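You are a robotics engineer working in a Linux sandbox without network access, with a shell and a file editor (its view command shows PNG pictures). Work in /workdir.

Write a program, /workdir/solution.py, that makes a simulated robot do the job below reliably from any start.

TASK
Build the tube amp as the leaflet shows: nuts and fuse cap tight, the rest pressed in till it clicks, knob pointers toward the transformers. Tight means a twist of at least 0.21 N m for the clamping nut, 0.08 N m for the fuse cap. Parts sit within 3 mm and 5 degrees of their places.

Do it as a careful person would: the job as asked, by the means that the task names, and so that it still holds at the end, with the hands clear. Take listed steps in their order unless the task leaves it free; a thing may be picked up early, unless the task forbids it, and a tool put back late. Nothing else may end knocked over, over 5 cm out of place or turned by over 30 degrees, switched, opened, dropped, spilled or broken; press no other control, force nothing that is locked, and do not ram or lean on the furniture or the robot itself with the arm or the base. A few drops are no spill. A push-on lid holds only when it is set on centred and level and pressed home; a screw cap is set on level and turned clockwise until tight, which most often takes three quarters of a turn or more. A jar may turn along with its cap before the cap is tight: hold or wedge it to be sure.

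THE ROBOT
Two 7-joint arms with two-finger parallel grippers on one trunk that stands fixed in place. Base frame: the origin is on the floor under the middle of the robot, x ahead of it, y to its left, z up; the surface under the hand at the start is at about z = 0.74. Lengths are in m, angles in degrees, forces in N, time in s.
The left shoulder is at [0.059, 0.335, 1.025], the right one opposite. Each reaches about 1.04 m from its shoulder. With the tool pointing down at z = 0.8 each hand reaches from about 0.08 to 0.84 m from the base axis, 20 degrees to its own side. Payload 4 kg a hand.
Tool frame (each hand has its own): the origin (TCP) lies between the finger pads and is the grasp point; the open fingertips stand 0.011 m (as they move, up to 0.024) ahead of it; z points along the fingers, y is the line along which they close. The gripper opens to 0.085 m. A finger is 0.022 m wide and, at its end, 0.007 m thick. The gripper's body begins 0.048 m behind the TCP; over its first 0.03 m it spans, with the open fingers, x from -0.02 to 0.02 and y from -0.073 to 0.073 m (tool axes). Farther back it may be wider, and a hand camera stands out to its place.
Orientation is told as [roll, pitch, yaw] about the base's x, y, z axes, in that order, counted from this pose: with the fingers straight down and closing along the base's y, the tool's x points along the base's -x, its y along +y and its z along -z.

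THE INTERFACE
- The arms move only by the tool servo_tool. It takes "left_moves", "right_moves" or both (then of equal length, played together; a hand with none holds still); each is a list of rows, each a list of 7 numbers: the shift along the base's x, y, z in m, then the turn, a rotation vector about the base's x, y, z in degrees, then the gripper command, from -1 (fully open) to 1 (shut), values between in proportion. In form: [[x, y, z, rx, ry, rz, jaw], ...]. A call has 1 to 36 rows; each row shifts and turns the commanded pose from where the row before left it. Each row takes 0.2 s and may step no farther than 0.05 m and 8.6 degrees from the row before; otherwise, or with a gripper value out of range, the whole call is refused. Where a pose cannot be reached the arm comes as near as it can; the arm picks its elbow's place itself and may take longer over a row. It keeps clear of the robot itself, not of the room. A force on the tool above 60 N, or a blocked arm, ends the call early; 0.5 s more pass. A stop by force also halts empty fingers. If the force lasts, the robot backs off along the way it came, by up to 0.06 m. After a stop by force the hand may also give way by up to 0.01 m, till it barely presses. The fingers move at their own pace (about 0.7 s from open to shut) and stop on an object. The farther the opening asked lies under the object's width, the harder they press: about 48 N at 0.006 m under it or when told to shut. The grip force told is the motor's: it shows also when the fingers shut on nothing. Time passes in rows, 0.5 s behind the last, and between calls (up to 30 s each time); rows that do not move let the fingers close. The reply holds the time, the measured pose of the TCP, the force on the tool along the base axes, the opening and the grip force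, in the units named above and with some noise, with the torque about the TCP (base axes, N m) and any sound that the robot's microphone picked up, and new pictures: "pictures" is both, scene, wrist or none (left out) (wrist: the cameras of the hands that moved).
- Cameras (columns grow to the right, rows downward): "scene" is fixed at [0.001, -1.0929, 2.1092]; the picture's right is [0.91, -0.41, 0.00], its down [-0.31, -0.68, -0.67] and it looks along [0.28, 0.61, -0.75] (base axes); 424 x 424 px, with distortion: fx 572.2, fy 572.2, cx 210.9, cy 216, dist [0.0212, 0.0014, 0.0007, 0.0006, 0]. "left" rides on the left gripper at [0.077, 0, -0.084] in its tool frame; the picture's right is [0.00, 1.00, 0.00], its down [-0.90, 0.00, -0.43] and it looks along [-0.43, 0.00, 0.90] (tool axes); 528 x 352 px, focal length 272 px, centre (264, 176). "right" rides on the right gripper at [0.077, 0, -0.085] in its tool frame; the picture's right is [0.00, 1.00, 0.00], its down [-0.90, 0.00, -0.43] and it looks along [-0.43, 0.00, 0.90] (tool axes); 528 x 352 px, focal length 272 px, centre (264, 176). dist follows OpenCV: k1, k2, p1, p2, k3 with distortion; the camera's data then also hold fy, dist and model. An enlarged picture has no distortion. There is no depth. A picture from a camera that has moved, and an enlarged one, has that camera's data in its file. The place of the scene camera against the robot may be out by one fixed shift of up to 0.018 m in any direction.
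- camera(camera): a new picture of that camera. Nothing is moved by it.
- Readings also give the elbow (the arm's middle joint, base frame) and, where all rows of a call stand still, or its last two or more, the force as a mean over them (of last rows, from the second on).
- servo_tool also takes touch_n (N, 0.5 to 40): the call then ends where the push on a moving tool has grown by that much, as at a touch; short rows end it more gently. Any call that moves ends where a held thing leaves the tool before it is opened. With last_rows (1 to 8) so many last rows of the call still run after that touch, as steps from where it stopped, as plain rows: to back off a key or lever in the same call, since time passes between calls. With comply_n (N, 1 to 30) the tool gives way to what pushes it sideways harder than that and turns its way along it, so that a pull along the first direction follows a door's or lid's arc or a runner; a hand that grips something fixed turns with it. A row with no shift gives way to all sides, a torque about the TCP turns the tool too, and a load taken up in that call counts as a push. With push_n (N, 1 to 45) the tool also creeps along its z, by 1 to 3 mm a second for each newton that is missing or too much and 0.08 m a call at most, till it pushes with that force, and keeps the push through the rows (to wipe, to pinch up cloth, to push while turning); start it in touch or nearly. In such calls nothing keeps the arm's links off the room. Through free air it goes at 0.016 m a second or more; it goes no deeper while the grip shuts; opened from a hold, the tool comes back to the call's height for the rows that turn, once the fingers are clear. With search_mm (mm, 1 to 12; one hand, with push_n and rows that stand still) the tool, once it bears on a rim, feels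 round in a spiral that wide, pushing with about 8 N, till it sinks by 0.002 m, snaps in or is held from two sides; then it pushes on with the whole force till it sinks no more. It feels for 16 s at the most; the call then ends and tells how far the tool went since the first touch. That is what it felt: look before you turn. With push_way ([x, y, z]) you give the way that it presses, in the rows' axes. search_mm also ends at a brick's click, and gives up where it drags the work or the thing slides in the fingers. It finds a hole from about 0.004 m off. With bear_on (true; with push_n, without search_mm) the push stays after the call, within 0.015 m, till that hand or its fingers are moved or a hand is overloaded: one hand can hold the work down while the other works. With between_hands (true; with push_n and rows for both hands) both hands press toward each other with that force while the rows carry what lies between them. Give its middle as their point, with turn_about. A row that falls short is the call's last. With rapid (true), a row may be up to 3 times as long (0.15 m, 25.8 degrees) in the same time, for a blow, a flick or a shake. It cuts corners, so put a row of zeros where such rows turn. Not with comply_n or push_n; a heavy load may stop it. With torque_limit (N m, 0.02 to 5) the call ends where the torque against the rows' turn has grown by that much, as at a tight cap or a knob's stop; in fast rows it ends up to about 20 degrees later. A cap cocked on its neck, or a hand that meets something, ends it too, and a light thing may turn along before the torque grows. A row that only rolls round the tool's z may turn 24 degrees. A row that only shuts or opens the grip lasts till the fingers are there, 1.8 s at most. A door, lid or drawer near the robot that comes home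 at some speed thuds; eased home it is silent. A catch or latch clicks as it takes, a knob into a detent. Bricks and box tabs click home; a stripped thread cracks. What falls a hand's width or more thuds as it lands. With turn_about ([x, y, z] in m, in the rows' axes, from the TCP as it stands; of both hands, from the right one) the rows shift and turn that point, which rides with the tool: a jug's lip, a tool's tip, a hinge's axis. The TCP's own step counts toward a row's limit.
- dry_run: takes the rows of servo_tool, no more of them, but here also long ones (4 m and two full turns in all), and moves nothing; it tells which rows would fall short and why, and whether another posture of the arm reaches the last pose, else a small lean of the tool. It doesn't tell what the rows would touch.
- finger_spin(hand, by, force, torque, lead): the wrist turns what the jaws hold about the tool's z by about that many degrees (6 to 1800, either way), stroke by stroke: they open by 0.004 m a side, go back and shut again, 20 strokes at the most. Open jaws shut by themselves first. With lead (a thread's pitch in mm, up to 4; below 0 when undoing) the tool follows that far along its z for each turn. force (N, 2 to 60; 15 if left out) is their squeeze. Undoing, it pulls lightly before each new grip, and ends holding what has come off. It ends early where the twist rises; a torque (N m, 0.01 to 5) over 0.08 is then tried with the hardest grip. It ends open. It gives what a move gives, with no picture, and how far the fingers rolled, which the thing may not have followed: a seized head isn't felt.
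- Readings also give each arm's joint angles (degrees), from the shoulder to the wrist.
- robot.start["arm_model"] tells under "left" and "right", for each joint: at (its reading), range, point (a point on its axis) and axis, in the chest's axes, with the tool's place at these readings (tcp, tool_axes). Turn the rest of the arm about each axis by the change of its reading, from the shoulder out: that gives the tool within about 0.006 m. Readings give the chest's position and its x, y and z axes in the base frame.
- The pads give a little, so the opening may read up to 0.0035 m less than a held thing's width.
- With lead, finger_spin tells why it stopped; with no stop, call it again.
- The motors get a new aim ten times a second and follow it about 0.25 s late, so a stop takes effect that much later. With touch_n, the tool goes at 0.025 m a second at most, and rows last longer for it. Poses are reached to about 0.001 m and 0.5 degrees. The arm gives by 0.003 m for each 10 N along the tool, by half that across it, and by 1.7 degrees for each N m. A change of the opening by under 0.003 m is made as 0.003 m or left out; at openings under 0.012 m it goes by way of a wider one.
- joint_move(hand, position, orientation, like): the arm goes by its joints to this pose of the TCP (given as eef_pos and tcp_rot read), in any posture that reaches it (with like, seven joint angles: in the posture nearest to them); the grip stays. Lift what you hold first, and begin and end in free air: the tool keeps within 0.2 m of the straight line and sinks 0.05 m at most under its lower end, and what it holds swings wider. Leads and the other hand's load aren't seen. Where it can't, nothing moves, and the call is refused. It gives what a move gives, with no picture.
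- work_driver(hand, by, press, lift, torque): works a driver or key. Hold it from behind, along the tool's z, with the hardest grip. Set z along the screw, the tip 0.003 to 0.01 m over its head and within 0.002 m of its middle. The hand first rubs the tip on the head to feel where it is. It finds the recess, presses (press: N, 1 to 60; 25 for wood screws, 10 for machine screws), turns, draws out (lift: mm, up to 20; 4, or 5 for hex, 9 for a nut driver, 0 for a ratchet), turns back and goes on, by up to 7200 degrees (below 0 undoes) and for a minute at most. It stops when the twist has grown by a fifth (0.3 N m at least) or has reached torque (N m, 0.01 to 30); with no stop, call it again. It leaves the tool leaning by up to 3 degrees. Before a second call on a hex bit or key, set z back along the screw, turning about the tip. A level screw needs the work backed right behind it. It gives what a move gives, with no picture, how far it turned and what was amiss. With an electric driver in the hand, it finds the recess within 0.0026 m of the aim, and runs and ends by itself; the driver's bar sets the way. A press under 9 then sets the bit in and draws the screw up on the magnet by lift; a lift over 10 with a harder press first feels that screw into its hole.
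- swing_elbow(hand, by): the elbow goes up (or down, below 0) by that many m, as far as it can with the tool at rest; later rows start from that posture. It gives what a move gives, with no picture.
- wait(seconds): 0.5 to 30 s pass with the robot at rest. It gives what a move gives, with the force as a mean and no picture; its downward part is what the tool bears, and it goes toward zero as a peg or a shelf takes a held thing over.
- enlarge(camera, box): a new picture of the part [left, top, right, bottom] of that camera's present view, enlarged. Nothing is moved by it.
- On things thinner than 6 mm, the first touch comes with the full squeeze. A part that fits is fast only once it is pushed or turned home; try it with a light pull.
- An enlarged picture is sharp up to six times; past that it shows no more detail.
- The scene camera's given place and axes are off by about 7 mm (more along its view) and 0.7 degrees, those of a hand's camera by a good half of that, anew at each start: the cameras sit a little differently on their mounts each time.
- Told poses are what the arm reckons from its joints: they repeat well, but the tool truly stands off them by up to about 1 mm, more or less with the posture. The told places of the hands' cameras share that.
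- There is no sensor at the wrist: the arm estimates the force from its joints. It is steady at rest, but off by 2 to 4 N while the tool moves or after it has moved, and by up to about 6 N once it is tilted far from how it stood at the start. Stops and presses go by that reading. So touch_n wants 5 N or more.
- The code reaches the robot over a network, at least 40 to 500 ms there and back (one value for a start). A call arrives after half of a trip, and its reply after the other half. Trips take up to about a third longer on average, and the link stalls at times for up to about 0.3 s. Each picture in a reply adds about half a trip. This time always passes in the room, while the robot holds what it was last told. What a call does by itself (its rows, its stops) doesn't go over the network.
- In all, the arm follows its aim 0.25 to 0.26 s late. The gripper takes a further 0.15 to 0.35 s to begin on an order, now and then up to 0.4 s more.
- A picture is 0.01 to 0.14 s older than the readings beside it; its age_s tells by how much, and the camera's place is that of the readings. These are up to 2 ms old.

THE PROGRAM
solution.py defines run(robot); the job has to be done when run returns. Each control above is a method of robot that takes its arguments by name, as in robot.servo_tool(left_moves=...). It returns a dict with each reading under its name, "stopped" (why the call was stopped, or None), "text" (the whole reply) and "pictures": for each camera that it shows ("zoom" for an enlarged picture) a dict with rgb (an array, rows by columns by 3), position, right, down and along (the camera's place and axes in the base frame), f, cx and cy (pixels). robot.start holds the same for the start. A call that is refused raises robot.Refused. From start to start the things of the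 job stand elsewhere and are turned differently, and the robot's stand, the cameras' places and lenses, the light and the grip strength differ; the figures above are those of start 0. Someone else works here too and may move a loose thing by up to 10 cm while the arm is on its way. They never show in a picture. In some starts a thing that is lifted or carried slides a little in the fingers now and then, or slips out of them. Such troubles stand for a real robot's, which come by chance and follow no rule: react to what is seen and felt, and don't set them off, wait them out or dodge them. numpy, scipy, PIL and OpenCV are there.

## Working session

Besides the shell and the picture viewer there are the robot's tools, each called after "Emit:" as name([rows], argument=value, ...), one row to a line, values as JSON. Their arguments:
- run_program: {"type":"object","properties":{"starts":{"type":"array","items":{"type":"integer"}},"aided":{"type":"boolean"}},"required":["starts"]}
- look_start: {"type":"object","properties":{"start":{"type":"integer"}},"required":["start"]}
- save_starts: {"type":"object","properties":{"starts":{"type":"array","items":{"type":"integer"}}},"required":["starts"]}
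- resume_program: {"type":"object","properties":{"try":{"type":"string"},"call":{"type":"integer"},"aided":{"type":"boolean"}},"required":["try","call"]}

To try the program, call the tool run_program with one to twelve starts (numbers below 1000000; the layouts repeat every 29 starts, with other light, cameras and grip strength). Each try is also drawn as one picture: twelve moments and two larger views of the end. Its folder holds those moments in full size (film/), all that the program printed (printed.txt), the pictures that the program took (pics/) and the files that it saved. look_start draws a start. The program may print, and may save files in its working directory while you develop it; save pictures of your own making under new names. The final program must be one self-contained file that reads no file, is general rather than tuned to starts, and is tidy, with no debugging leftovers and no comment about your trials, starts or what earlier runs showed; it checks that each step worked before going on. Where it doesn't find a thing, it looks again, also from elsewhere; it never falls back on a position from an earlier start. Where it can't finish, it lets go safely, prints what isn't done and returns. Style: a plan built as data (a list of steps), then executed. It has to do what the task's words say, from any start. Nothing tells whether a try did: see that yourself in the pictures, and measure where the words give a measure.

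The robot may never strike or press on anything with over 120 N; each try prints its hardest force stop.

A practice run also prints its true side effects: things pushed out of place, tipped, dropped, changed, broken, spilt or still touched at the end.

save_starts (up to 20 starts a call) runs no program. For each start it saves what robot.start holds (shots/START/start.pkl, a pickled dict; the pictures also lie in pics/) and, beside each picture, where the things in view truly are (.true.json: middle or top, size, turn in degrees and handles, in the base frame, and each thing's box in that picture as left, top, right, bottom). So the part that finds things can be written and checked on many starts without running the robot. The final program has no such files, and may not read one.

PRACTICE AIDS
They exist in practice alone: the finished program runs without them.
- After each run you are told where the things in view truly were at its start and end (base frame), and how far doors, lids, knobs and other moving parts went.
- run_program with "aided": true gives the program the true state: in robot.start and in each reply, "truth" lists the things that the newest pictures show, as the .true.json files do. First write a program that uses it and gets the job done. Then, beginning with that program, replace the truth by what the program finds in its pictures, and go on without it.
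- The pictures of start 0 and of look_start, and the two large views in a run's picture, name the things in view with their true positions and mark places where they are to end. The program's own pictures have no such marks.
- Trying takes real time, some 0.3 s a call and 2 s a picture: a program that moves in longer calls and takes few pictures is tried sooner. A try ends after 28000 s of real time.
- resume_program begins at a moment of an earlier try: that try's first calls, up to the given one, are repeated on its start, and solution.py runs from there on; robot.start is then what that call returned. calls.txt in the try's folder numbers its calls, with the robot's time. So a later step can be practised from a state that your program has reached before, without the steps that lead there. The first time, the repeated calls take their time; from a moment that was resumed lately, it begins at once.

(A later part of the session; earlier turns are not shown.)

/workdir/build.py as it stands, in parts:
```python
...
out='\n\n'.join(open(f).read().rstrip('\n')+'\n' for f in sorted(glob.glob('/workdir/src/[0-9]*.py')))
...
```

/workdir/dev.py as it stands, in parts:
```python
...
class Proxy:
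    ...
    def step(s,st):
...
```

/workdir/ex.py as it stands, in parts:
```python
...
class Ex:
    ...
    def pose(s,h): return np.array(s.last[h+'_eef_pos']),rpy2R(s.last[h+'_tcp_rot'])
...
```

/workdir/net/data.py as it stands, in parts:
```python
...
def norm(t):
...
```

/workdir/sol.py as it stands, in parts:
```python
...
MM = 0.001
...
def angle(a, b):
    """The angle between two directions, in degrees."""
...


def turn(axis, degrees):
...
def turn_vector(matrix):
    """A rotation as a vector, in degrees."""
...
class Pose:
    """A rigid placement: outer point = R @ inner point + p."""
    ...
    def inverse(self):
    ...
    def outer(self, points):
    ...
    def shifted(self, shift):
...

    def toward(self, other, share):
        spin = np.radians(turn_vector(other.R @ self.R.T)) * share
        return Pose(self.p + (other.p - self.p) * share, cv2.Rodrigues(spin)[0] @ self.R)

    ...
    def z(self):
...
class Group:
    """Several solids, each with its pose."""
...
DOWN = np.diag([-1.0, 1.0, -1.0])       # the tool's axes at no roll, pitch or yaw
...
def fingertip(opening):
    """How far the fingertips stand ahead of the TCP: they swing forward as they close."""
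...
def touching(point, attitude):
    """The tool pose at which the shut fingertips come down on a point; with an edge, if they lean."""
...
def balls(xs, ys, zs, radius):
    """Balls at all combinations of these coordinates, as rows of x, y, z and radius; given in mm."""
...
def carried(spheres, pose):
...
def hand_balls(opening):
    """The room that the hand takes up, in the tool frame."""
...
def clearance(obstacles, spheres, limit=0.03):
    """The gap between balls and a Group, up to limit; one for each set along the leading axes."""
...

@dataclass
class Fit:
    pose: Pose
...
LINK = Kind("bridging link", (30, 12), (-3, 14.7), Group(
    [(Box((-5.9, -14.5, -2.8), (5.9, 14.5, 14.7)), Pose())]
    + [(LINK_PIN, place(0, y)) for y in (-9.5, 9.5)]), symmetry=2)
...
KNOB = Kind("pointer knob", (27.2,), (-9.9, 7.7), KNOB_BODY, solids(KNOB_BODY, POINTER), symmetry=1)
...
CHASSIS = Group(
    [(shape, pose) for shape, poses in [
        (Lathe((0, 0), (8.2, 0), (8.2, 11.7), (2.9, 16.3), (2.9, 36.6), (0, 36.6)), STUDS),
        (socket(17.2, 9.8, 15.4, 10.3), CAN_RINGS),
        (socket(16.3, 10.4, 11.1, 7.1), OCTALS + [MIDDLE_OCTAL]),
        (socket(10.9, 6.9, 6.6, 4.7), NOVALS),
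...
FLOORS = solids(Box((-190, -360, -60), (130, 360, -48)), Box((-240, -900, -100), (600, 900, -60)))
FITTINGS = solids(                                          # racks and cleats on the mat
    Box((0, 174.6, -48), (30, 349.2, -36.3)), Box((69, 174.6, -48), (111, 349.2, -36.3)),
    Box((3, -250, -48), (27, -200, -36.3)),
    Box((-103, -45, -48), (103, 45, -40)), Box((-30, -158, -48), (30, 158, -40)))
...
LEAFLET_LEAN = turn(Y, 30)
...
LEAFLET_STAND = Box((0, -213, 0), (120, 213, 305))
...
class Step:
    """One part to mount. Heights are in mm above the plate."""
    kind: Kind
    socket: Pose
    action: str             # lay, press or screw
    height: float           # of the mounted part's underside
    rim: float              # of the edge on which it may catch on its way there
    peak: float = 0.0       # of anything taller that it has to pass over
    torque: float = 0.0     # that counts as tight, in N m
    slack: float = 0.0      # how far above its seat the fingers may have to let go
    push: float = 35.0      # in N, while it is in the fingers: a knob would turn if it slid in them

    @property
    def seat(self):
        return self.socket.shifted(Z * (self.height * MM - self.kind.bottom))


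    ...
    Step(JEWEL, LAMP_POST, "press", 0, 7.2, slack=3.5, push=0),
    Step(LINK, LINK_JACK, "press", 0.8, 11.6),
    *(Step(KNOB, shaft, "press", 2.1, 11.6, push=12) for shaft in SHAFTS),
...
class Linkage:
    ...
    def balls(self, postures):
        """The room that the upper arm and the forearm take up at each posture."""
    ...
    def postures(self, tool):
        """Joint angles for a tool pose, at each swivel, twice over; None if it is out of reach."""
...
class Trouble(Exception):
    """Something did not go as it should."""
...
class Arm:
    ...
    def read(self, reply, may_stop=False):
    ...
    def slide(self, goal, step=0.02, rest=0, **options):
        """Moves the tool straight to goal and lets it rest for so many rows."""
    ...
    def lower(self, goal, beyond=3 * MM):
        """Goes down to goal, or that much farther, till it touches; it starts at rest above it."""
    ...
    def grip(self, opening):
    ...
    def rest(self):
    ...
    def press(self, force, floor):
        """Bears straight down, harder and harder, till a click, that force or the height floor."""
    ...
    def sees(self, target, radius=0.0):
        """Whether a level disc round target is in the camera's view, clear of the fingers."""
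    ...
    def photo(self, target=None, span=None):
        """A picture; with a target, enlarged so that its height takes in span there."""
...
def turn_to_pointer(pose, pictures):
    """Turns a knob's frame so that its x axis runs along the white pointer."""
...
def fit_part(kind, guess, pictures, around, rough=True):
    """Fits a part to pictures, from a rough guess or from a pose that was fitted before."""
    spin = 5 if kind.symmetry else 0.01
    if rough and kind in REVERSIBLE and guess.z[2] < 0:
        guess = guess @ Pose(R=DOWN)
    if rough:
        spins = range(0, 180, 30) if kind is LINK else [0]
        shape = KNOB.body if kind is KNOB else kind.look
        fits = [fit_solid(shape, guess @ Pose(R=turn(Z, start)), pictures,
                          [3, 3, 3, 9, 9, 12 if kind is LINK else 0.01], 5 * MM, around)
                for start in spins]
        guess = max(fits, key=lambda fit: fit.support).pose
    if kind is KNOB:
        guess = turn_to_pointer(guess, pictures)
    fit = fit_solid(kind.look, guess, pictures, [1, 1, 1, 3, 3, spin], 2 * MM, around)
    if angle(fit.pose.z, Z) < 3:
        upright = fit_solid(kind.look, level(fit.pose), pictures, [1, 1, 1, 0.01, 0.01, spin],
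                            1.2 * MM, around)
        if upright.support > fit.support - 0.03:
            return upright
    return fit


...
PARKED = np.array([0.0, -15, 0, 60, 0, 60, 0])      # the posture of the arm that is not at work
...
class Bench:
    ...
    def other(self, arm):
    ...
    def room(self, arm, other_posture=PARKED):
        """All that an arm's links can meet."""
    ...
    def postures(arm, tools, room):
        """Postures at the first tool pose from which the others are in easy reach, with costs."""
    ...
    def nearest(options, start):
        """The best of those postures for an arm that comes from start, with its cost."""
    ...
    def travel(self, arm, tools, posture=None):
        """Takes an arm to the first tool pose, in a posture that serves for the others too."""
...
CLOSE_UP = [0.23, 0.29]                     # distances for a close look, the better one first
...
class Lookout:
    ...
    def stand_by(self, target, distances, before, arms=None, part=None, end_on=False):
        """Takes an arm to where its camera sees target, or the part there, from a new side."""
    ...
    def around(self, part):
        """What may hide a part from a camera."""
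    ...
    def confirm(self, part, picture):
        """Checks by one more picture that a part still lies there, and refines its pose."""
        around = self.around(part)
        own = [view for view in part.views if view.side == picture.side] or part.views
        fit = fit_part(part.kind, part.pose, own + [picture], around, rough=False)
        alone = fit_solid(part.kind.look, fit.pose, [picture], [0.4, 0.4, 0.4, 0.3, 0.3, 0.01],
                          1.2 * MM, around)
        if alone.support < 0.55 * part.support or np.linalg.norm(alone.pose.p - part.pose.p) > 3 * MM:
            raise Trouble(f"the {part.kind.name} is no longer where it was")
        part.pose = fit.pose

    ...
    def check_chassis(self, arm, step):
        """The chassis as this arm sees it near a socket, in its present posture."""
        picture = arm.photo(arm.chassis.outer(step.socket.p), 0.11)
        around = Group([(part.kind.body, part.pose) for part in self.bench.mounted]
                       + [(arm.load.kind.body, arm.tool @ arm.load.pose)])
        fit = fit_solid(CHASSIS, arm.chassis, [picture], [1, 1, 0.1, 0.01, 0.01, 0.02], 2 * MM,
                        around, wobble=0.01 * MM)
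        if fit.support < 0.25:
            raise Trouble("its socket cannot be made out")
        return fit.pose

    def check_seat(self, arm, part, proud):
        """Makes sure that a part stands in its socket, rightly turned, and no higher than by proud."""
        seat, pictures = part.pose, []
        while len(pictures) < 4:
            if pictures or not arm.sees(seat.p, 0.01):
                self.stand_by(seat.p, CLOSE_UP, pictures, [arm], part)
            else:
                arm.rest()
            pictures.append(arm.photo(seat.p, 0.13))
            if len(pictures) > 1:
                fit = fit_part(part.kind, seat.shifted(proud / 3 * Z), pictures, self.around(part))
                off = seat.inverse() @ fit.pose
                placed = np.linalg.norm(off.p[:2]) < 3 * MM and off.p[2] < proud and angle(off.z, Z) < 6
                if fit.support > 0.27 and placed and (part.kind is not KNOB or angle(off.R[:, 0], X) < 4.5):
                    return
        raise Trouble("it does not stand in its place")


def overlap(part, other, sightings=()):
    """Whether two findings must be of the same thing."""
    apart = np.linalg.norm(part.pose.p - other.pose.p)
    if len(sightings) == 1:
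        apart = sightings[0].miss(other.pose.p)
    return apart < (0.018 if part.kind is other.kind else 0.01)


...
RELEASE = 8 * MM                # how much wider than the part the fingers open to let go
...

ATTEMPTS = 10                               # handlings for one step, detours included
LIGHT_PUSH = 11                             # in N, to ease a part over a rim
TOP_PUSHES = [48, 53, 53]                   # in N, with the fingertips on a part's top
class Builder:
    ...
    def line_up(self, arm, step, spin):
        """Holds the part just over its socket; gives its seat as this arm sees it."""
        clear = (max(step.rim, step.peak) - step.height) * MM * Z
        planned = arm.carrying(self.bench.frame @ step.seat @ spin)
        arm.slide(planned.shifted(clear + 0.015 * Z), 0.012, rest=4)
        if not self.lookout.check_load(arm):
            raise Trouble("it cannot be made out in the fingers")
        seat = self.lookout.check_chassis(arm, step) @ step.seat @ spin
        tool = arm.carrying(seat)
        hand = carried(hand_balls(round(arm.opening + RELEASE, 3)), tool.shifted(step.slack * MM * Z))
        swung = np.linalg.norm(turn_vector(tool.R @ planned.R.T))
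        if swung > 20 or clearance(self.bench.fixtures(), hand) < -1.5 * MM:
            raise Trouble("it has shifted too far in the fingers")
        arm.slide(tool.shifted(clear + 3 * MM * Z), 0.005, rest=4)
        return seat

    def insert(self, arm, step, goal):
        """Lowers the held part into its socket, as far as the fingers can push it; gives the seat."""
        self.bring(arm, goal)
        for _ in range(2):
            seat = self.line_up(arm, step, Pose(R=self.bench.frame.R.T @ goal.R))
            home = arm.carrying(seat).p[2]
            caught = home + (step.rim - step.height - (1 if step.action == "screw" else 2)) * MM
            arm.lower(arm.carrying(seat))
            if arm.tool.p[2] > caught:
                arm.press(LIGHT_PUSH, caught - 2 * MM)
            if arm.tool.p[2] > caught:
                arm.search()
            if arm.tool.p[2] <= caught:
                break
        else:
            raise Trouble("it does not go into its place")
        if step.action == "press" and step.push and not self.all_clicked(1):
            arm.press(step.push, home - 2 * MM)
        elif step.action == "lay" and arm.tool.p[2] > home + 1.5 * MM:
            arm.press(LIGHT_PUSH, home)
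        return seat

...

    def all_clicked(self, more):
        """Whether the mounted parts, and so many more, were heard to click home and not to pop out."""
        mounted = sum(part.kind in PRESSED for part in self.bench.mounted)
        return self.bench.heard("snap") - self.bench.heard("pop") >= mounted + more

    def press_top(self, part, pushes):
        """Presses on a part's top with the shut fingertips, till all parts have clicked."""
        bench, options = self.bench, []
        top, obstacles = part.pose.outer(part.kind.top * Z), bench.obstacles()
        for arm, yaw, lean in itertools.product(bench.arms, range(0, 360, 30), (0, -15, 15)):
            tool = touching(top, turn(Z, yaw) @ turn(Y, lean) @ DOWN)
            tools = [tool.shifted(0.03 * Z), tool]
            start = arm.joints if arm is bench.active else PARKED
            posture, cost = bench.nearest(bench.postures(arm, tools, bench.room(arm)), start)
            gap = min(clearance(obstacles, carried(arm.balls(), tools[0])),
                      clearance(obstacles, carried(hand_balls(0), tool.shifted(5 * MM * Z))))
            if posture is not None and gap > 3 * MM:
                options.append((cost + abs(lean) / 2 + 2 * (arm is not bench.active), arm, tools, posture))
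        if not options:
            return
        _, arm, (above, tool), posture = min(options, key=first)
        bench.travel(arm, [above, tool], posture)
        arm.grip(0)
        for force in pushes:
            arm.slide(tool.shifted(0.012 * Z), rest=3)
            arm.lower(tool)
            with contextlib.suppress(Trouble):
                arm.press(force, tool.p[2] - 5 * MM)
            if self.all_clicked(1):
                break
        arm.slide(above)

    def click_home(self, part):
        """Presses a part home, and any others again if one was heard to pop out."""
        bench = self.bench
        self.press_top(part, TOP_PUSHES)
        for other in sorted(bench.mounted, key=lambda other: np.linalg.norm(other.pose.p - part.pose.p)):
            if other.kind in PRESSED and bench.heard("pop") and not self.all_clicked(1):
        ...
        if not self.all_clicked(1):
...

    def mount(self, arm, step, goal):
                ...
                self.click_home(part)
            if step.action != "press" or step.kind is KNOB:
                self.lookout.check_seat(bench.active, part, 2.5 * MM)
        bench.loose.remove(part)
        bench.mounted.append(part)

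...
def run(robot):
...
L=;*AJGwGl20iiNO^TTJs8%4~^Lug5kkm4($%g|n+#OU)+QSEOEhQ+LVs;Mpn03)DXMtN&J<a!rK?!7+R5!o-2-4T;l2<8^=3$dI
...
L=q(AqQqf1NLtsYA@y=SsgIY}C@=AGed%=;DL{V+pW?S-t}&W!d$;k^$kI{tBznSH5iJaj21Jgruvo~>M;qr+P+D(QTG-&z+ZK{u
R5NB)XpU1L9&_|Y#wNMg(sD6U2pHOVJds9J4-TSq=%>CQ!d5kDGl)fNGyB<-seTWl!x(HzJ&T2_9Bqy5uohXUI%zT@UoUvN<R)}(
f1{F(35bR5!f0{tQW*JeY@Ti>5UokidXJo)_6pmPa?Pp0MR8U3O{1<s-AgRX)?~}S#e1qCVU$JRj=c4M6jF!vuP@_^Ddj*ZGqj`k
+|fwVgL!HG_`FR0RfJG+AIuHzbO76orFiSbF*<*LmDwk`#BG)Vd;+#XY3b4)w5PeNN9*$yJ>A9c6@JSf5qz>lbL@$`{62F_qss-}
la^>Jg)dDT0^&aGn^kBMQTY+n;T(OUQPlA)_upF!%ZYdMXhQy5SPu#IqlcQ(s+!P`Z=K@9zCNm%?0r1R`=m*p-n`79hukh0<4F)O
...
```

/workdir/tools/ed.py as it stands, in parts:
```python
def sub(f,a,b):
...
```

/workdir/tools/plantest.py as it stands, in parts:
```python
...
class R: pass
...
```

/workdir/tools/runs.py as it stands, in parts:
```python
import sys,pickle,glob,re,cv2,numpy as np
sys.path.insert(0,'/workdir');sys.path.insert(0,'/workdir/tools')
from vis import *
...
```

```bash
cd /workdir && cp -r src /tmp/src_020 && cat > /tmp/e.py <<'E'
import sys;sys.path.insert(0,'/workdir/tools')
from ed import sub
sub('src/60_finding.py','''    if kind is KNOB:
        guess = turn_to_pointer(guess, pictures)''','''    if rough and kind is KNOB:
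        guess = turn_to_pointer(guess, pictures)''')
sub('src/75_lookout.py','''        if alone.support < 0.55 * part.support or np.linalg.norm(alone.pose.p - part.pose.p) > 3 * MM:
''','''        moved = np.linalg.norm(alone.pose.p - part.pose.p) > 3 * MM or part.pose.turned(fit.pose) > 10
        if moved or alone.support < 0.55 * part.support:
''')
sub('src/10_geometry.py','''    def toward(self, other, share):''','''    def turned(self, other):
        """By how many degrees the attitudes differ."""
        return np.linalg.norm(turn_vector(other.R @ self.R.T))

    def toward(self, other, share):''')
sub('src/90_job.py','''        swung = np.linalg.norm(turn_vector(tool.R @ planned.R.T))
        if swung > 20 or''','''        if tool.turned(planned) > 20 or''')
sub('src/75_lookout.py','''        if fit.support < 0.25:
            raise Trouble("its socket cannot be made out")
''','''        if fit.points < 40:     # the held part hides it
            return arm.chassis
        if fit.support < 0.25:
            raise Trouble("its socket is not where it was")
''')
s=open('src/75_lookout.py').read()
a=s.index('    def check_seat(');b=s.index('\n\ndef overlap')
s=s[:a]+'''    def check_seat(self, arm, part, proud=2.5 * MM, clicked=False):
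        """Makes sure that a part stands in its socket, upright, rightly turned and at most proud too high."""
        seat, pictures = part.pose, []
        tilt, twist = (4.5, 4.5) if clicked else (6, 3.5)
        while len(pictures) < 4:
            if pictures or arm is not self.bench.active or not arm.sees(seat.p, 0.01):
                self.stand_by(seat.p, CLOSE_UP, pictures, [arm], part)
            else:
                arm.rest()
            pictures.append(arm.photo(seat.p, 0.13))
            if len(pictures) > 1:
                fit = fit_part(part.kind, seat.shifted(proud / 3 * Z), pictures, self.around(part))
                off = seat.inverse() @ fit.pose
                placed = clicked or np.linalg.norm(off.p[:2]) < 3 * MM and off.p[2] < proud
                straight = angle(off.z, Z) < tilt and (part.kind is not KNOB or angle(off.R[:, 0], X) < twist)
                if fit.support > 0.27 and placed and straight:
                    return
        if not clicked or fit.support > 0.4:
            raise Trouble("it does not stand rightly in its place")
'''+s[b:]
open('src/75_lookout.py','w').write(s)
s=open('src/90_job.py').read()
a=s.index('    def press_top(');b=s.index('        for other in sorted(bench.mounted, key')
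s=s[:a]+'''    def come_over(self, tools, opening):
        """Brings an empty hand, so wide open, above the best of these tool poses; gives arm and pose."""
        bench, obstacles, options = self.bench, self.bench.obstacles(), []
        for arm, tool in itertools.product(bench.arms, tools):
            way = [tool.shifted(HOVER * Z), tool]
            start = arm.joints if arm is bench.active else PARKED
            posture, cost = bench.nearest(bench.postures(arm, way, bench.room(arm)), start)
            cost += angle(tool.z, -Z) / 2 + 2 * (arm is not bench.active)
            gap = min(clearance(obstacles, carried(arm.balls(), way[0])),
                      clearance(obstacles, carried(hand_balls(opening), tool.shifted(5 * MM * Z))))
            if posture is not None and gap > 3 * MM:
                options.append((cost, arm, way, posture))
        if not options:
            raise Trouble("there is no room to press it home")
        _, arm, way, posture = min(options, key=first)
        bench.travel(arm, way, posture)
        arm.grip(opening)
        return arm, way[1]

    def press_sides(self, part):
        """Takes a flat part by its faces where it stands, which sets it upright, and presses it down."""
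        width = min(part.kind.widths) * MM
        middle = (fingertip(width) + 3 * MM) * Z
        arm, tool = self.come_over([part.pose @ Pose(middle, turn(Z, yaw) @ DOWN) for yaw in (-90, 90)],
                                   width + 12 * MM)
        arm.slide(tool.shifted(0.02 * Z), rest=3)
        arm.lower(tool, 0)
        arm.grip(0)
        arm.rest()
        arm.press(GRIP_PUSH, tool.p[2] - 4 * MM)
        arm.grip(width + RELEASE)
        arm.rest()
        arm.slide(tool.shifted(HOVER * Z), 0.01)

    def press_top(self, part, pushes):
        """Presses on a part's top with the shut fingertips, till all parts have clicked."""
        top = part.pose.outer(part.kind.top * Z)
        arm, tool = self.come_over([touching(top, turn(Z, yaw) @ turn(Y, lean) @ DOWN)
                                    for yaw in range(0, 360, 30) for lean in (0, -15, 15)], 0)
        for force in pushes:
            arm.slide(tool.shifted(0.012 * Z), rest=3)
            arm.lower(tool)
            with contextlib.suppress(Trouble):
                arm.press(force, tool.p[2] - 5 * MM)
            if self.all_clicked(1):
                break
        arm.slide(tool.shifted(HOVER * Z))

    def click_home(self, part):
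        """Presses a part home, and any others again if one was heard to pop out."""
        bench = self.bench
        if part.kind is LINK:
            self.press_sides(part)
        if not self.all_clicked(1):
            self.press_top(part, TOP_PUSHES)
'''+s[b:]
s=s.replace('all_clicked(1)','all_clicked()')
open('src/90_job.py','w').write(s)
sub('src/90_job.py','''    def all_clicked(self, more):
        """Whether the mounted parts, and so many more, were heard to click home and not to pop out."""''','''    def all_clicked(self):
        """Whether the mounted parts and the present one were heard to click home, and not to pop out."""''')
sub('src/90_job.py','>= mounted + more','> mounted')
sub('src/90_job.py','''            if step.action != "press" or step.kind is KNOB:
                self.lookout.check_seat(bench.active, part, 2.5 * MM)
''','''            self.lookout.check_seat(arm, part, clicked=step.action == "press")
''')
sub('src/90_job.py','ATTEMPTS = 10 ','ATTEMPTS = 12 ')
sub('src/90_job.py','''LIGHT_PUSH = 11 ''','''HOVER = 0.03                                # how high over a mounted part an empty hand comes and goes
LIGHT_PUSH = 11 ''')
sub('src/40_parts.py','''    push: float = 35.0      # in N, while it is in the fingers: a knob would turn if it slid in them
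''','''    push: float = GRIP_PUSH     # as it is put in; less for parts that would turn or tip in the fingers
''')
sub('src/40_parts.py','''@dataclass
class Step:''','''GRIP_PUSH = 35              # in N, about the most that the fingers pass on to a part between them


@dataclass
class Step:''')
sub('src/40_parts.py','"press", 0.8, 11.6)','"press", 0.8, 11.6, push=0)')
E
python3 /tmp/e.py && python3 build.py && awk 'length>110' sol.py; cat > tools/synth.py <<'E'
"""synth.py seeds(from-to) [fault]: mock runs on layouts mixed from the known ones"""
import mock
from mock import *
paths=list(CAL)
def make(seed):
    rng=np.random.default_rng(seed);base=paths[rng.integers(len(paths))];f0=CAL[base][0]
    frame=Pose(np.array([np.clip(rng.normal(.515,.05),.42,.65),np.clip(rng.normal(0,.07),-.15,.15),.8]),turn(Z,rng.uniform(-8,8)))
    leaf=frame@f0.inverse()@LEAF[base];out=[];G=[(LEAFLET_STAND,leaf@Pose(R=LEAFLET_LEAN))]
    for i in rng.permutation(19):
        k=L[base][i]['k'];kind=KEY[k]
        for _ in range(300):
            src=paths[rng.integers(len(paths))];c=[o for o in L[src] if o['k']==k];q=CAL[src][0].inverse()@c[rng.integers(len(c))]['pose']
            free=abs(abs(q.z[2])-.5)>.45 and clearance(FITTINGS,carried(kind.skin,q))>.001
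            if free:
                q2=Pose(q.p+np.append(rng.normal(0,.015,2),0),turn(Z,rng.uniform(0,360))@q.R)
                fl=lambda x:clearance(FLOORS,carried(kind.skin,x))
                if abs(fl(q2)-fl(q))>.0005 or q2.p[0]<-.235 or min(clearance(FITTINGS,carried(kind.skin,q2)),clearance(CHASSIS,carried(kind.skin,q2)))<0: continue
                q=q2
            if clearance(Group(G),carried(kind.skin,frame@q))>-.0005 or k=='fuse': break
        out.append(dict(k=k,pose=frame@q));G.append((kind.body,frame@q))
    name=f'start{seed}';CAL[name]=(frame,);LEAF[name]=leaf;L[name]=out;return name
if __name__=='__main__':
    a,b=map(int,sys.argv[1].split('-'))
    for seed in range(a,b+1):
        try: run(make(seed),float((sys.argv+[0])[2]),seed)
        except Exception: print(seed,'CRASH',traceback.format_exc()[-600:],flush=True)
E
cd tools; export OMP_NUM_THREADS=1 OPENBLAS_NUM_THREADS=1; (timeout 570 python3 synth.py 100-130 > /tmp/o1 2>&1 & timeout 570 python3 synth.py 200-230 > /tmp/o2 2>&1; wait; cat /tmp/o1 /tmp/o2 | wc -l; cat /tmp/o1 /tmp/o2 | python3 -c "
import sys
for l in sys.stdin:
    b=[x for x in l.strip().split('|') if any(k in x for k in('FAILED','HIT','{','UNREACH','CRASH','missing','Error'))]
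    if b: print(l.split()[0],'|'.join(b)[:400])
")
```

```text
21
110 110 22s t1529 n496 p255 missing ['bridging link'] | 7:capacitor FAILED [3s] | 9:link FAILED [3s]
201 201 43s t1298 n465 p200 7:capacitor FAILED [8s]
```

```bash
cd /workdir && ls -la && ls -la src tools && cat solution.py && cat build.py
```

```text
total 516
drwxr-xr-x 11 agent agent   4096 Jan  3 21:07 .
drwxr-xr-x 22 root  root    4096 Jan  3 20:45 ..
drwxr-xr-x  2 agent agent   4096 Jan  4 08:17 __pycache__
-rw-r--r--  1 agent agent    194 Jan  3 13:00 build.py
-rw-r--r--  1 agent agent  16760 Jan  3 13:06 cal.pkl
-rw-r--r--  1 agent agent   6701 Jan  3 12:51 collect1.py
-rw-r--r--  1 agent agent   8382 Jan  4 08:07 dev.py
-rw-r--r--  1 agent agent   5454 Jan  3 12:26 ex.py
-rw-r--r--  1 agent agent 201318 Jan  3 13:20 labels.pkl
-rw-r--r--  1 agent agent   6163 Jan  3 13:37 leaf.pkl
drwxr-xr-x  2 agent agent   4096 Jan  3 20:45 net
drwxr-xr-x  2 agent agent   4096 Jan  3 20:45 pics
drwxr-xr-x 69 agent agent   4096 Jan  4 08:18 runs
drwxr-xr-x 31 agent agent   4096 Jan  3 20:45 shots
-rw-r--r--  1 agent agent 203556 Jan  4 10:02 sol.py
-rw-r--r--  1 agent agent    249 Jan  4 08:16 solution.py
drwxr-xr-x  2 agent agent   4096 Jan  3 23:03 src
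drwxr-xr-x  2 agent agent   4096 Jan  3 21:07 src_015
drwxr-xr-x  3 agent agent   4096 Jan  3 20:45 start0
-rw-r--r--  1 agent agent   2431 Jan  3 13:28 test1.py
drwxr-xr-x  2 agent agent   4096 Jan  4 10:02 tools
src:
total 240
drwxr-xr-x  2 agent agent  4096 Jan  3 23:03 .
drwxr-xr-x 11 agent agent  4096 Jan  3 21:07 ..
-rw-r--r--  1 agent agent   377 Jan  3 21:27 00_head.py
-rw-r--r--  1 agent agent  9942 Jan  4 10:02 10_geometry.py
-rw-r--r--  1 agent agent  2815 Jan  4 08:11 20_hand.py
-rw-r--r--  1 agent agent  8498 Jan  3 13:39 30_edges.py
-rw-r--r--  1 agent agent  8826 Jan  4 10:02 40_parts.py
-rw-r--r--  1 agent agent 11917 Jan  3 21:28 50_arm.py
-rw-r--r--  1 agent agent  6925 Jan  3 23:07 55_spotter.py
-rw-r--r--  1 agent agent  5617 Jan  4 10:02 60_finding.py
-rw-r--r--  1 agent agent  9117 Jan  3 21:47 70_bench.py
-rw-r--r--  1 agent agent 16676 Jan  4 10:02 75_lookout.py
-rw-r--r--  1 agent agent 17466 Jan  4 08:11 80_planner.py
-rw-r--r--  1 agent agent 14340 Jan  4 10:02 90_job.py
-rw-r--r--  1 agent agent 91016 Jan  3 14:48 99_weights.py

tools:
total 164
drwxr-xr-x  2 agent agent 4096 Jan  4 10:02 .
drwxr-xr-x 11 agent agent 4096 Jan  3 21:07 ..
-rw-r--r--  1 agent agent 2895 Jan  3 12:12 ba0.py
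-rw-r--r--  1 agent agent 1401 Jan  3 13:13 bench0.py
-rw-r--r--  1 agent agent 1355 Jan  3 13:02 chassis0.py
-rw-r--r--  1 agent agent 1042 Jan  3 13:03 chassis1.py
-rw-r--r--  1 agent agent 1627 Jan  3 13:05 chassis2.py
-rw-r--r--  1 agent agent  828 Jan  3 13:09 close.py
-rw-r--r--  1 agent agent 1926 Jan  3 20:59 comp.py
-rw-r--r--  1 agent agent  541 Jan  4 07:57 crop.py
-rw-r--r--  1 agent agent 1085 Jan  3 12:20 dat.py
-rw-r--r--  1 agent agent  109 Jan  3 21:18 ed.py
-rw-r--r--  1 agent agent 1154 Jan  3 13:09 extra.py
-rw-r--r--  1 agent agent 3532 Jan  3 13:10 geo.py
-rw-r--r--  1 agent agent 1227 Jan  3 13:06 he.py
-rw-r--r--  1 agent agent 2765 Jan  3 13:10 label0.py
-rw-r--r--  1 agent agent 1082 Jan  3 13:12 label1.py
-rw-r--r--  1 agent agent 1891 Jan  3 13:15 label2.py
-rw-r--r--  1 agent agent 1631 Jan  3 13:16 label3.py
-rw-r--r--  1 agent agent 2257 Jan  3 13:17 label4.py
-rw-r--r--  1 agent agent 1418 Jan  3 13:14 leaf0.py
-rw-r--r--  1 agent agent  680 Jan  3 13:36 leaf1.py
-rw-r--r--  1 agent agent 6270 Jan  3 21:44 mock.py
-rw-r--r--  1 agent agent 1049 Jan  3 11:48 mont.py
-rw-r--r--  1 agent agent  561 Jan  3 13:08 mos2.py
-rw-r--r--  1 agent agent  919 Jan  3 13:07 mosaic.py
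-rw-r--r--  1 agent agent 2248 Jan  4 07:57 ori.py
-rw-r--r--  1 agent agent 1129 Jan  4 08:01 ori2.py
-rw-r--r--  1 agent agent  663 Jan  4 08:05 ori3.py
-rw-r--r--  1 agent agent 2213 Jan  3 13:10 parts0.py
-rw-r--r--  1 agent agent 1570 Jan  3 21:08 plantest.py
-rw-r--r--  1 agent agent 1219 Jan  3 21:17 pt1.py
-rw-r--r--  1 agent agent 1272 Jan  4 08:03 runs.py
-rw-r--r--  1 agent agent  648 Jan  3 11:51 sh.py
-rw-r--r--  1 agent agent  401 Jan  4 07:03 show.py
-rw-r--r--  1 agent agent 1008 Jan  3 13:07 side0.py
-rw-r--r--  1 agent agent 1644 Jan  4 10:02 synth.py
-rw-r--r--  1 agent agent 1535 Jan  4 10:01 tilt.py
-rw-r--r--  1 agent agent  334 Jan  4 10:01 tsum.py
-rw-r--r--  1 agent agent 3063 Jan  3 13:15 vis.py
import sys,os
sys.path.insert(0,"/workdir")
import dev
def run(robot):
    if os.getcwd().endswith('start4'):
        dev.drop_test();dev.LIMIT[0]=3000
        return dev.run(robot,steps=[0])
    dev.LIMIT[0]=9500
    dev.run(robot,steps=range(19))
import glob,sys
out='\n\n'.join(open(f).read().rstrip('\n')+'\n' for f in sorted(glob.glob('/workdir/src/[0-9]*.py')))
open(sys.argv[1] if len(sys.argv)>1 else '/workdir/sol.py','w').write(out)
```

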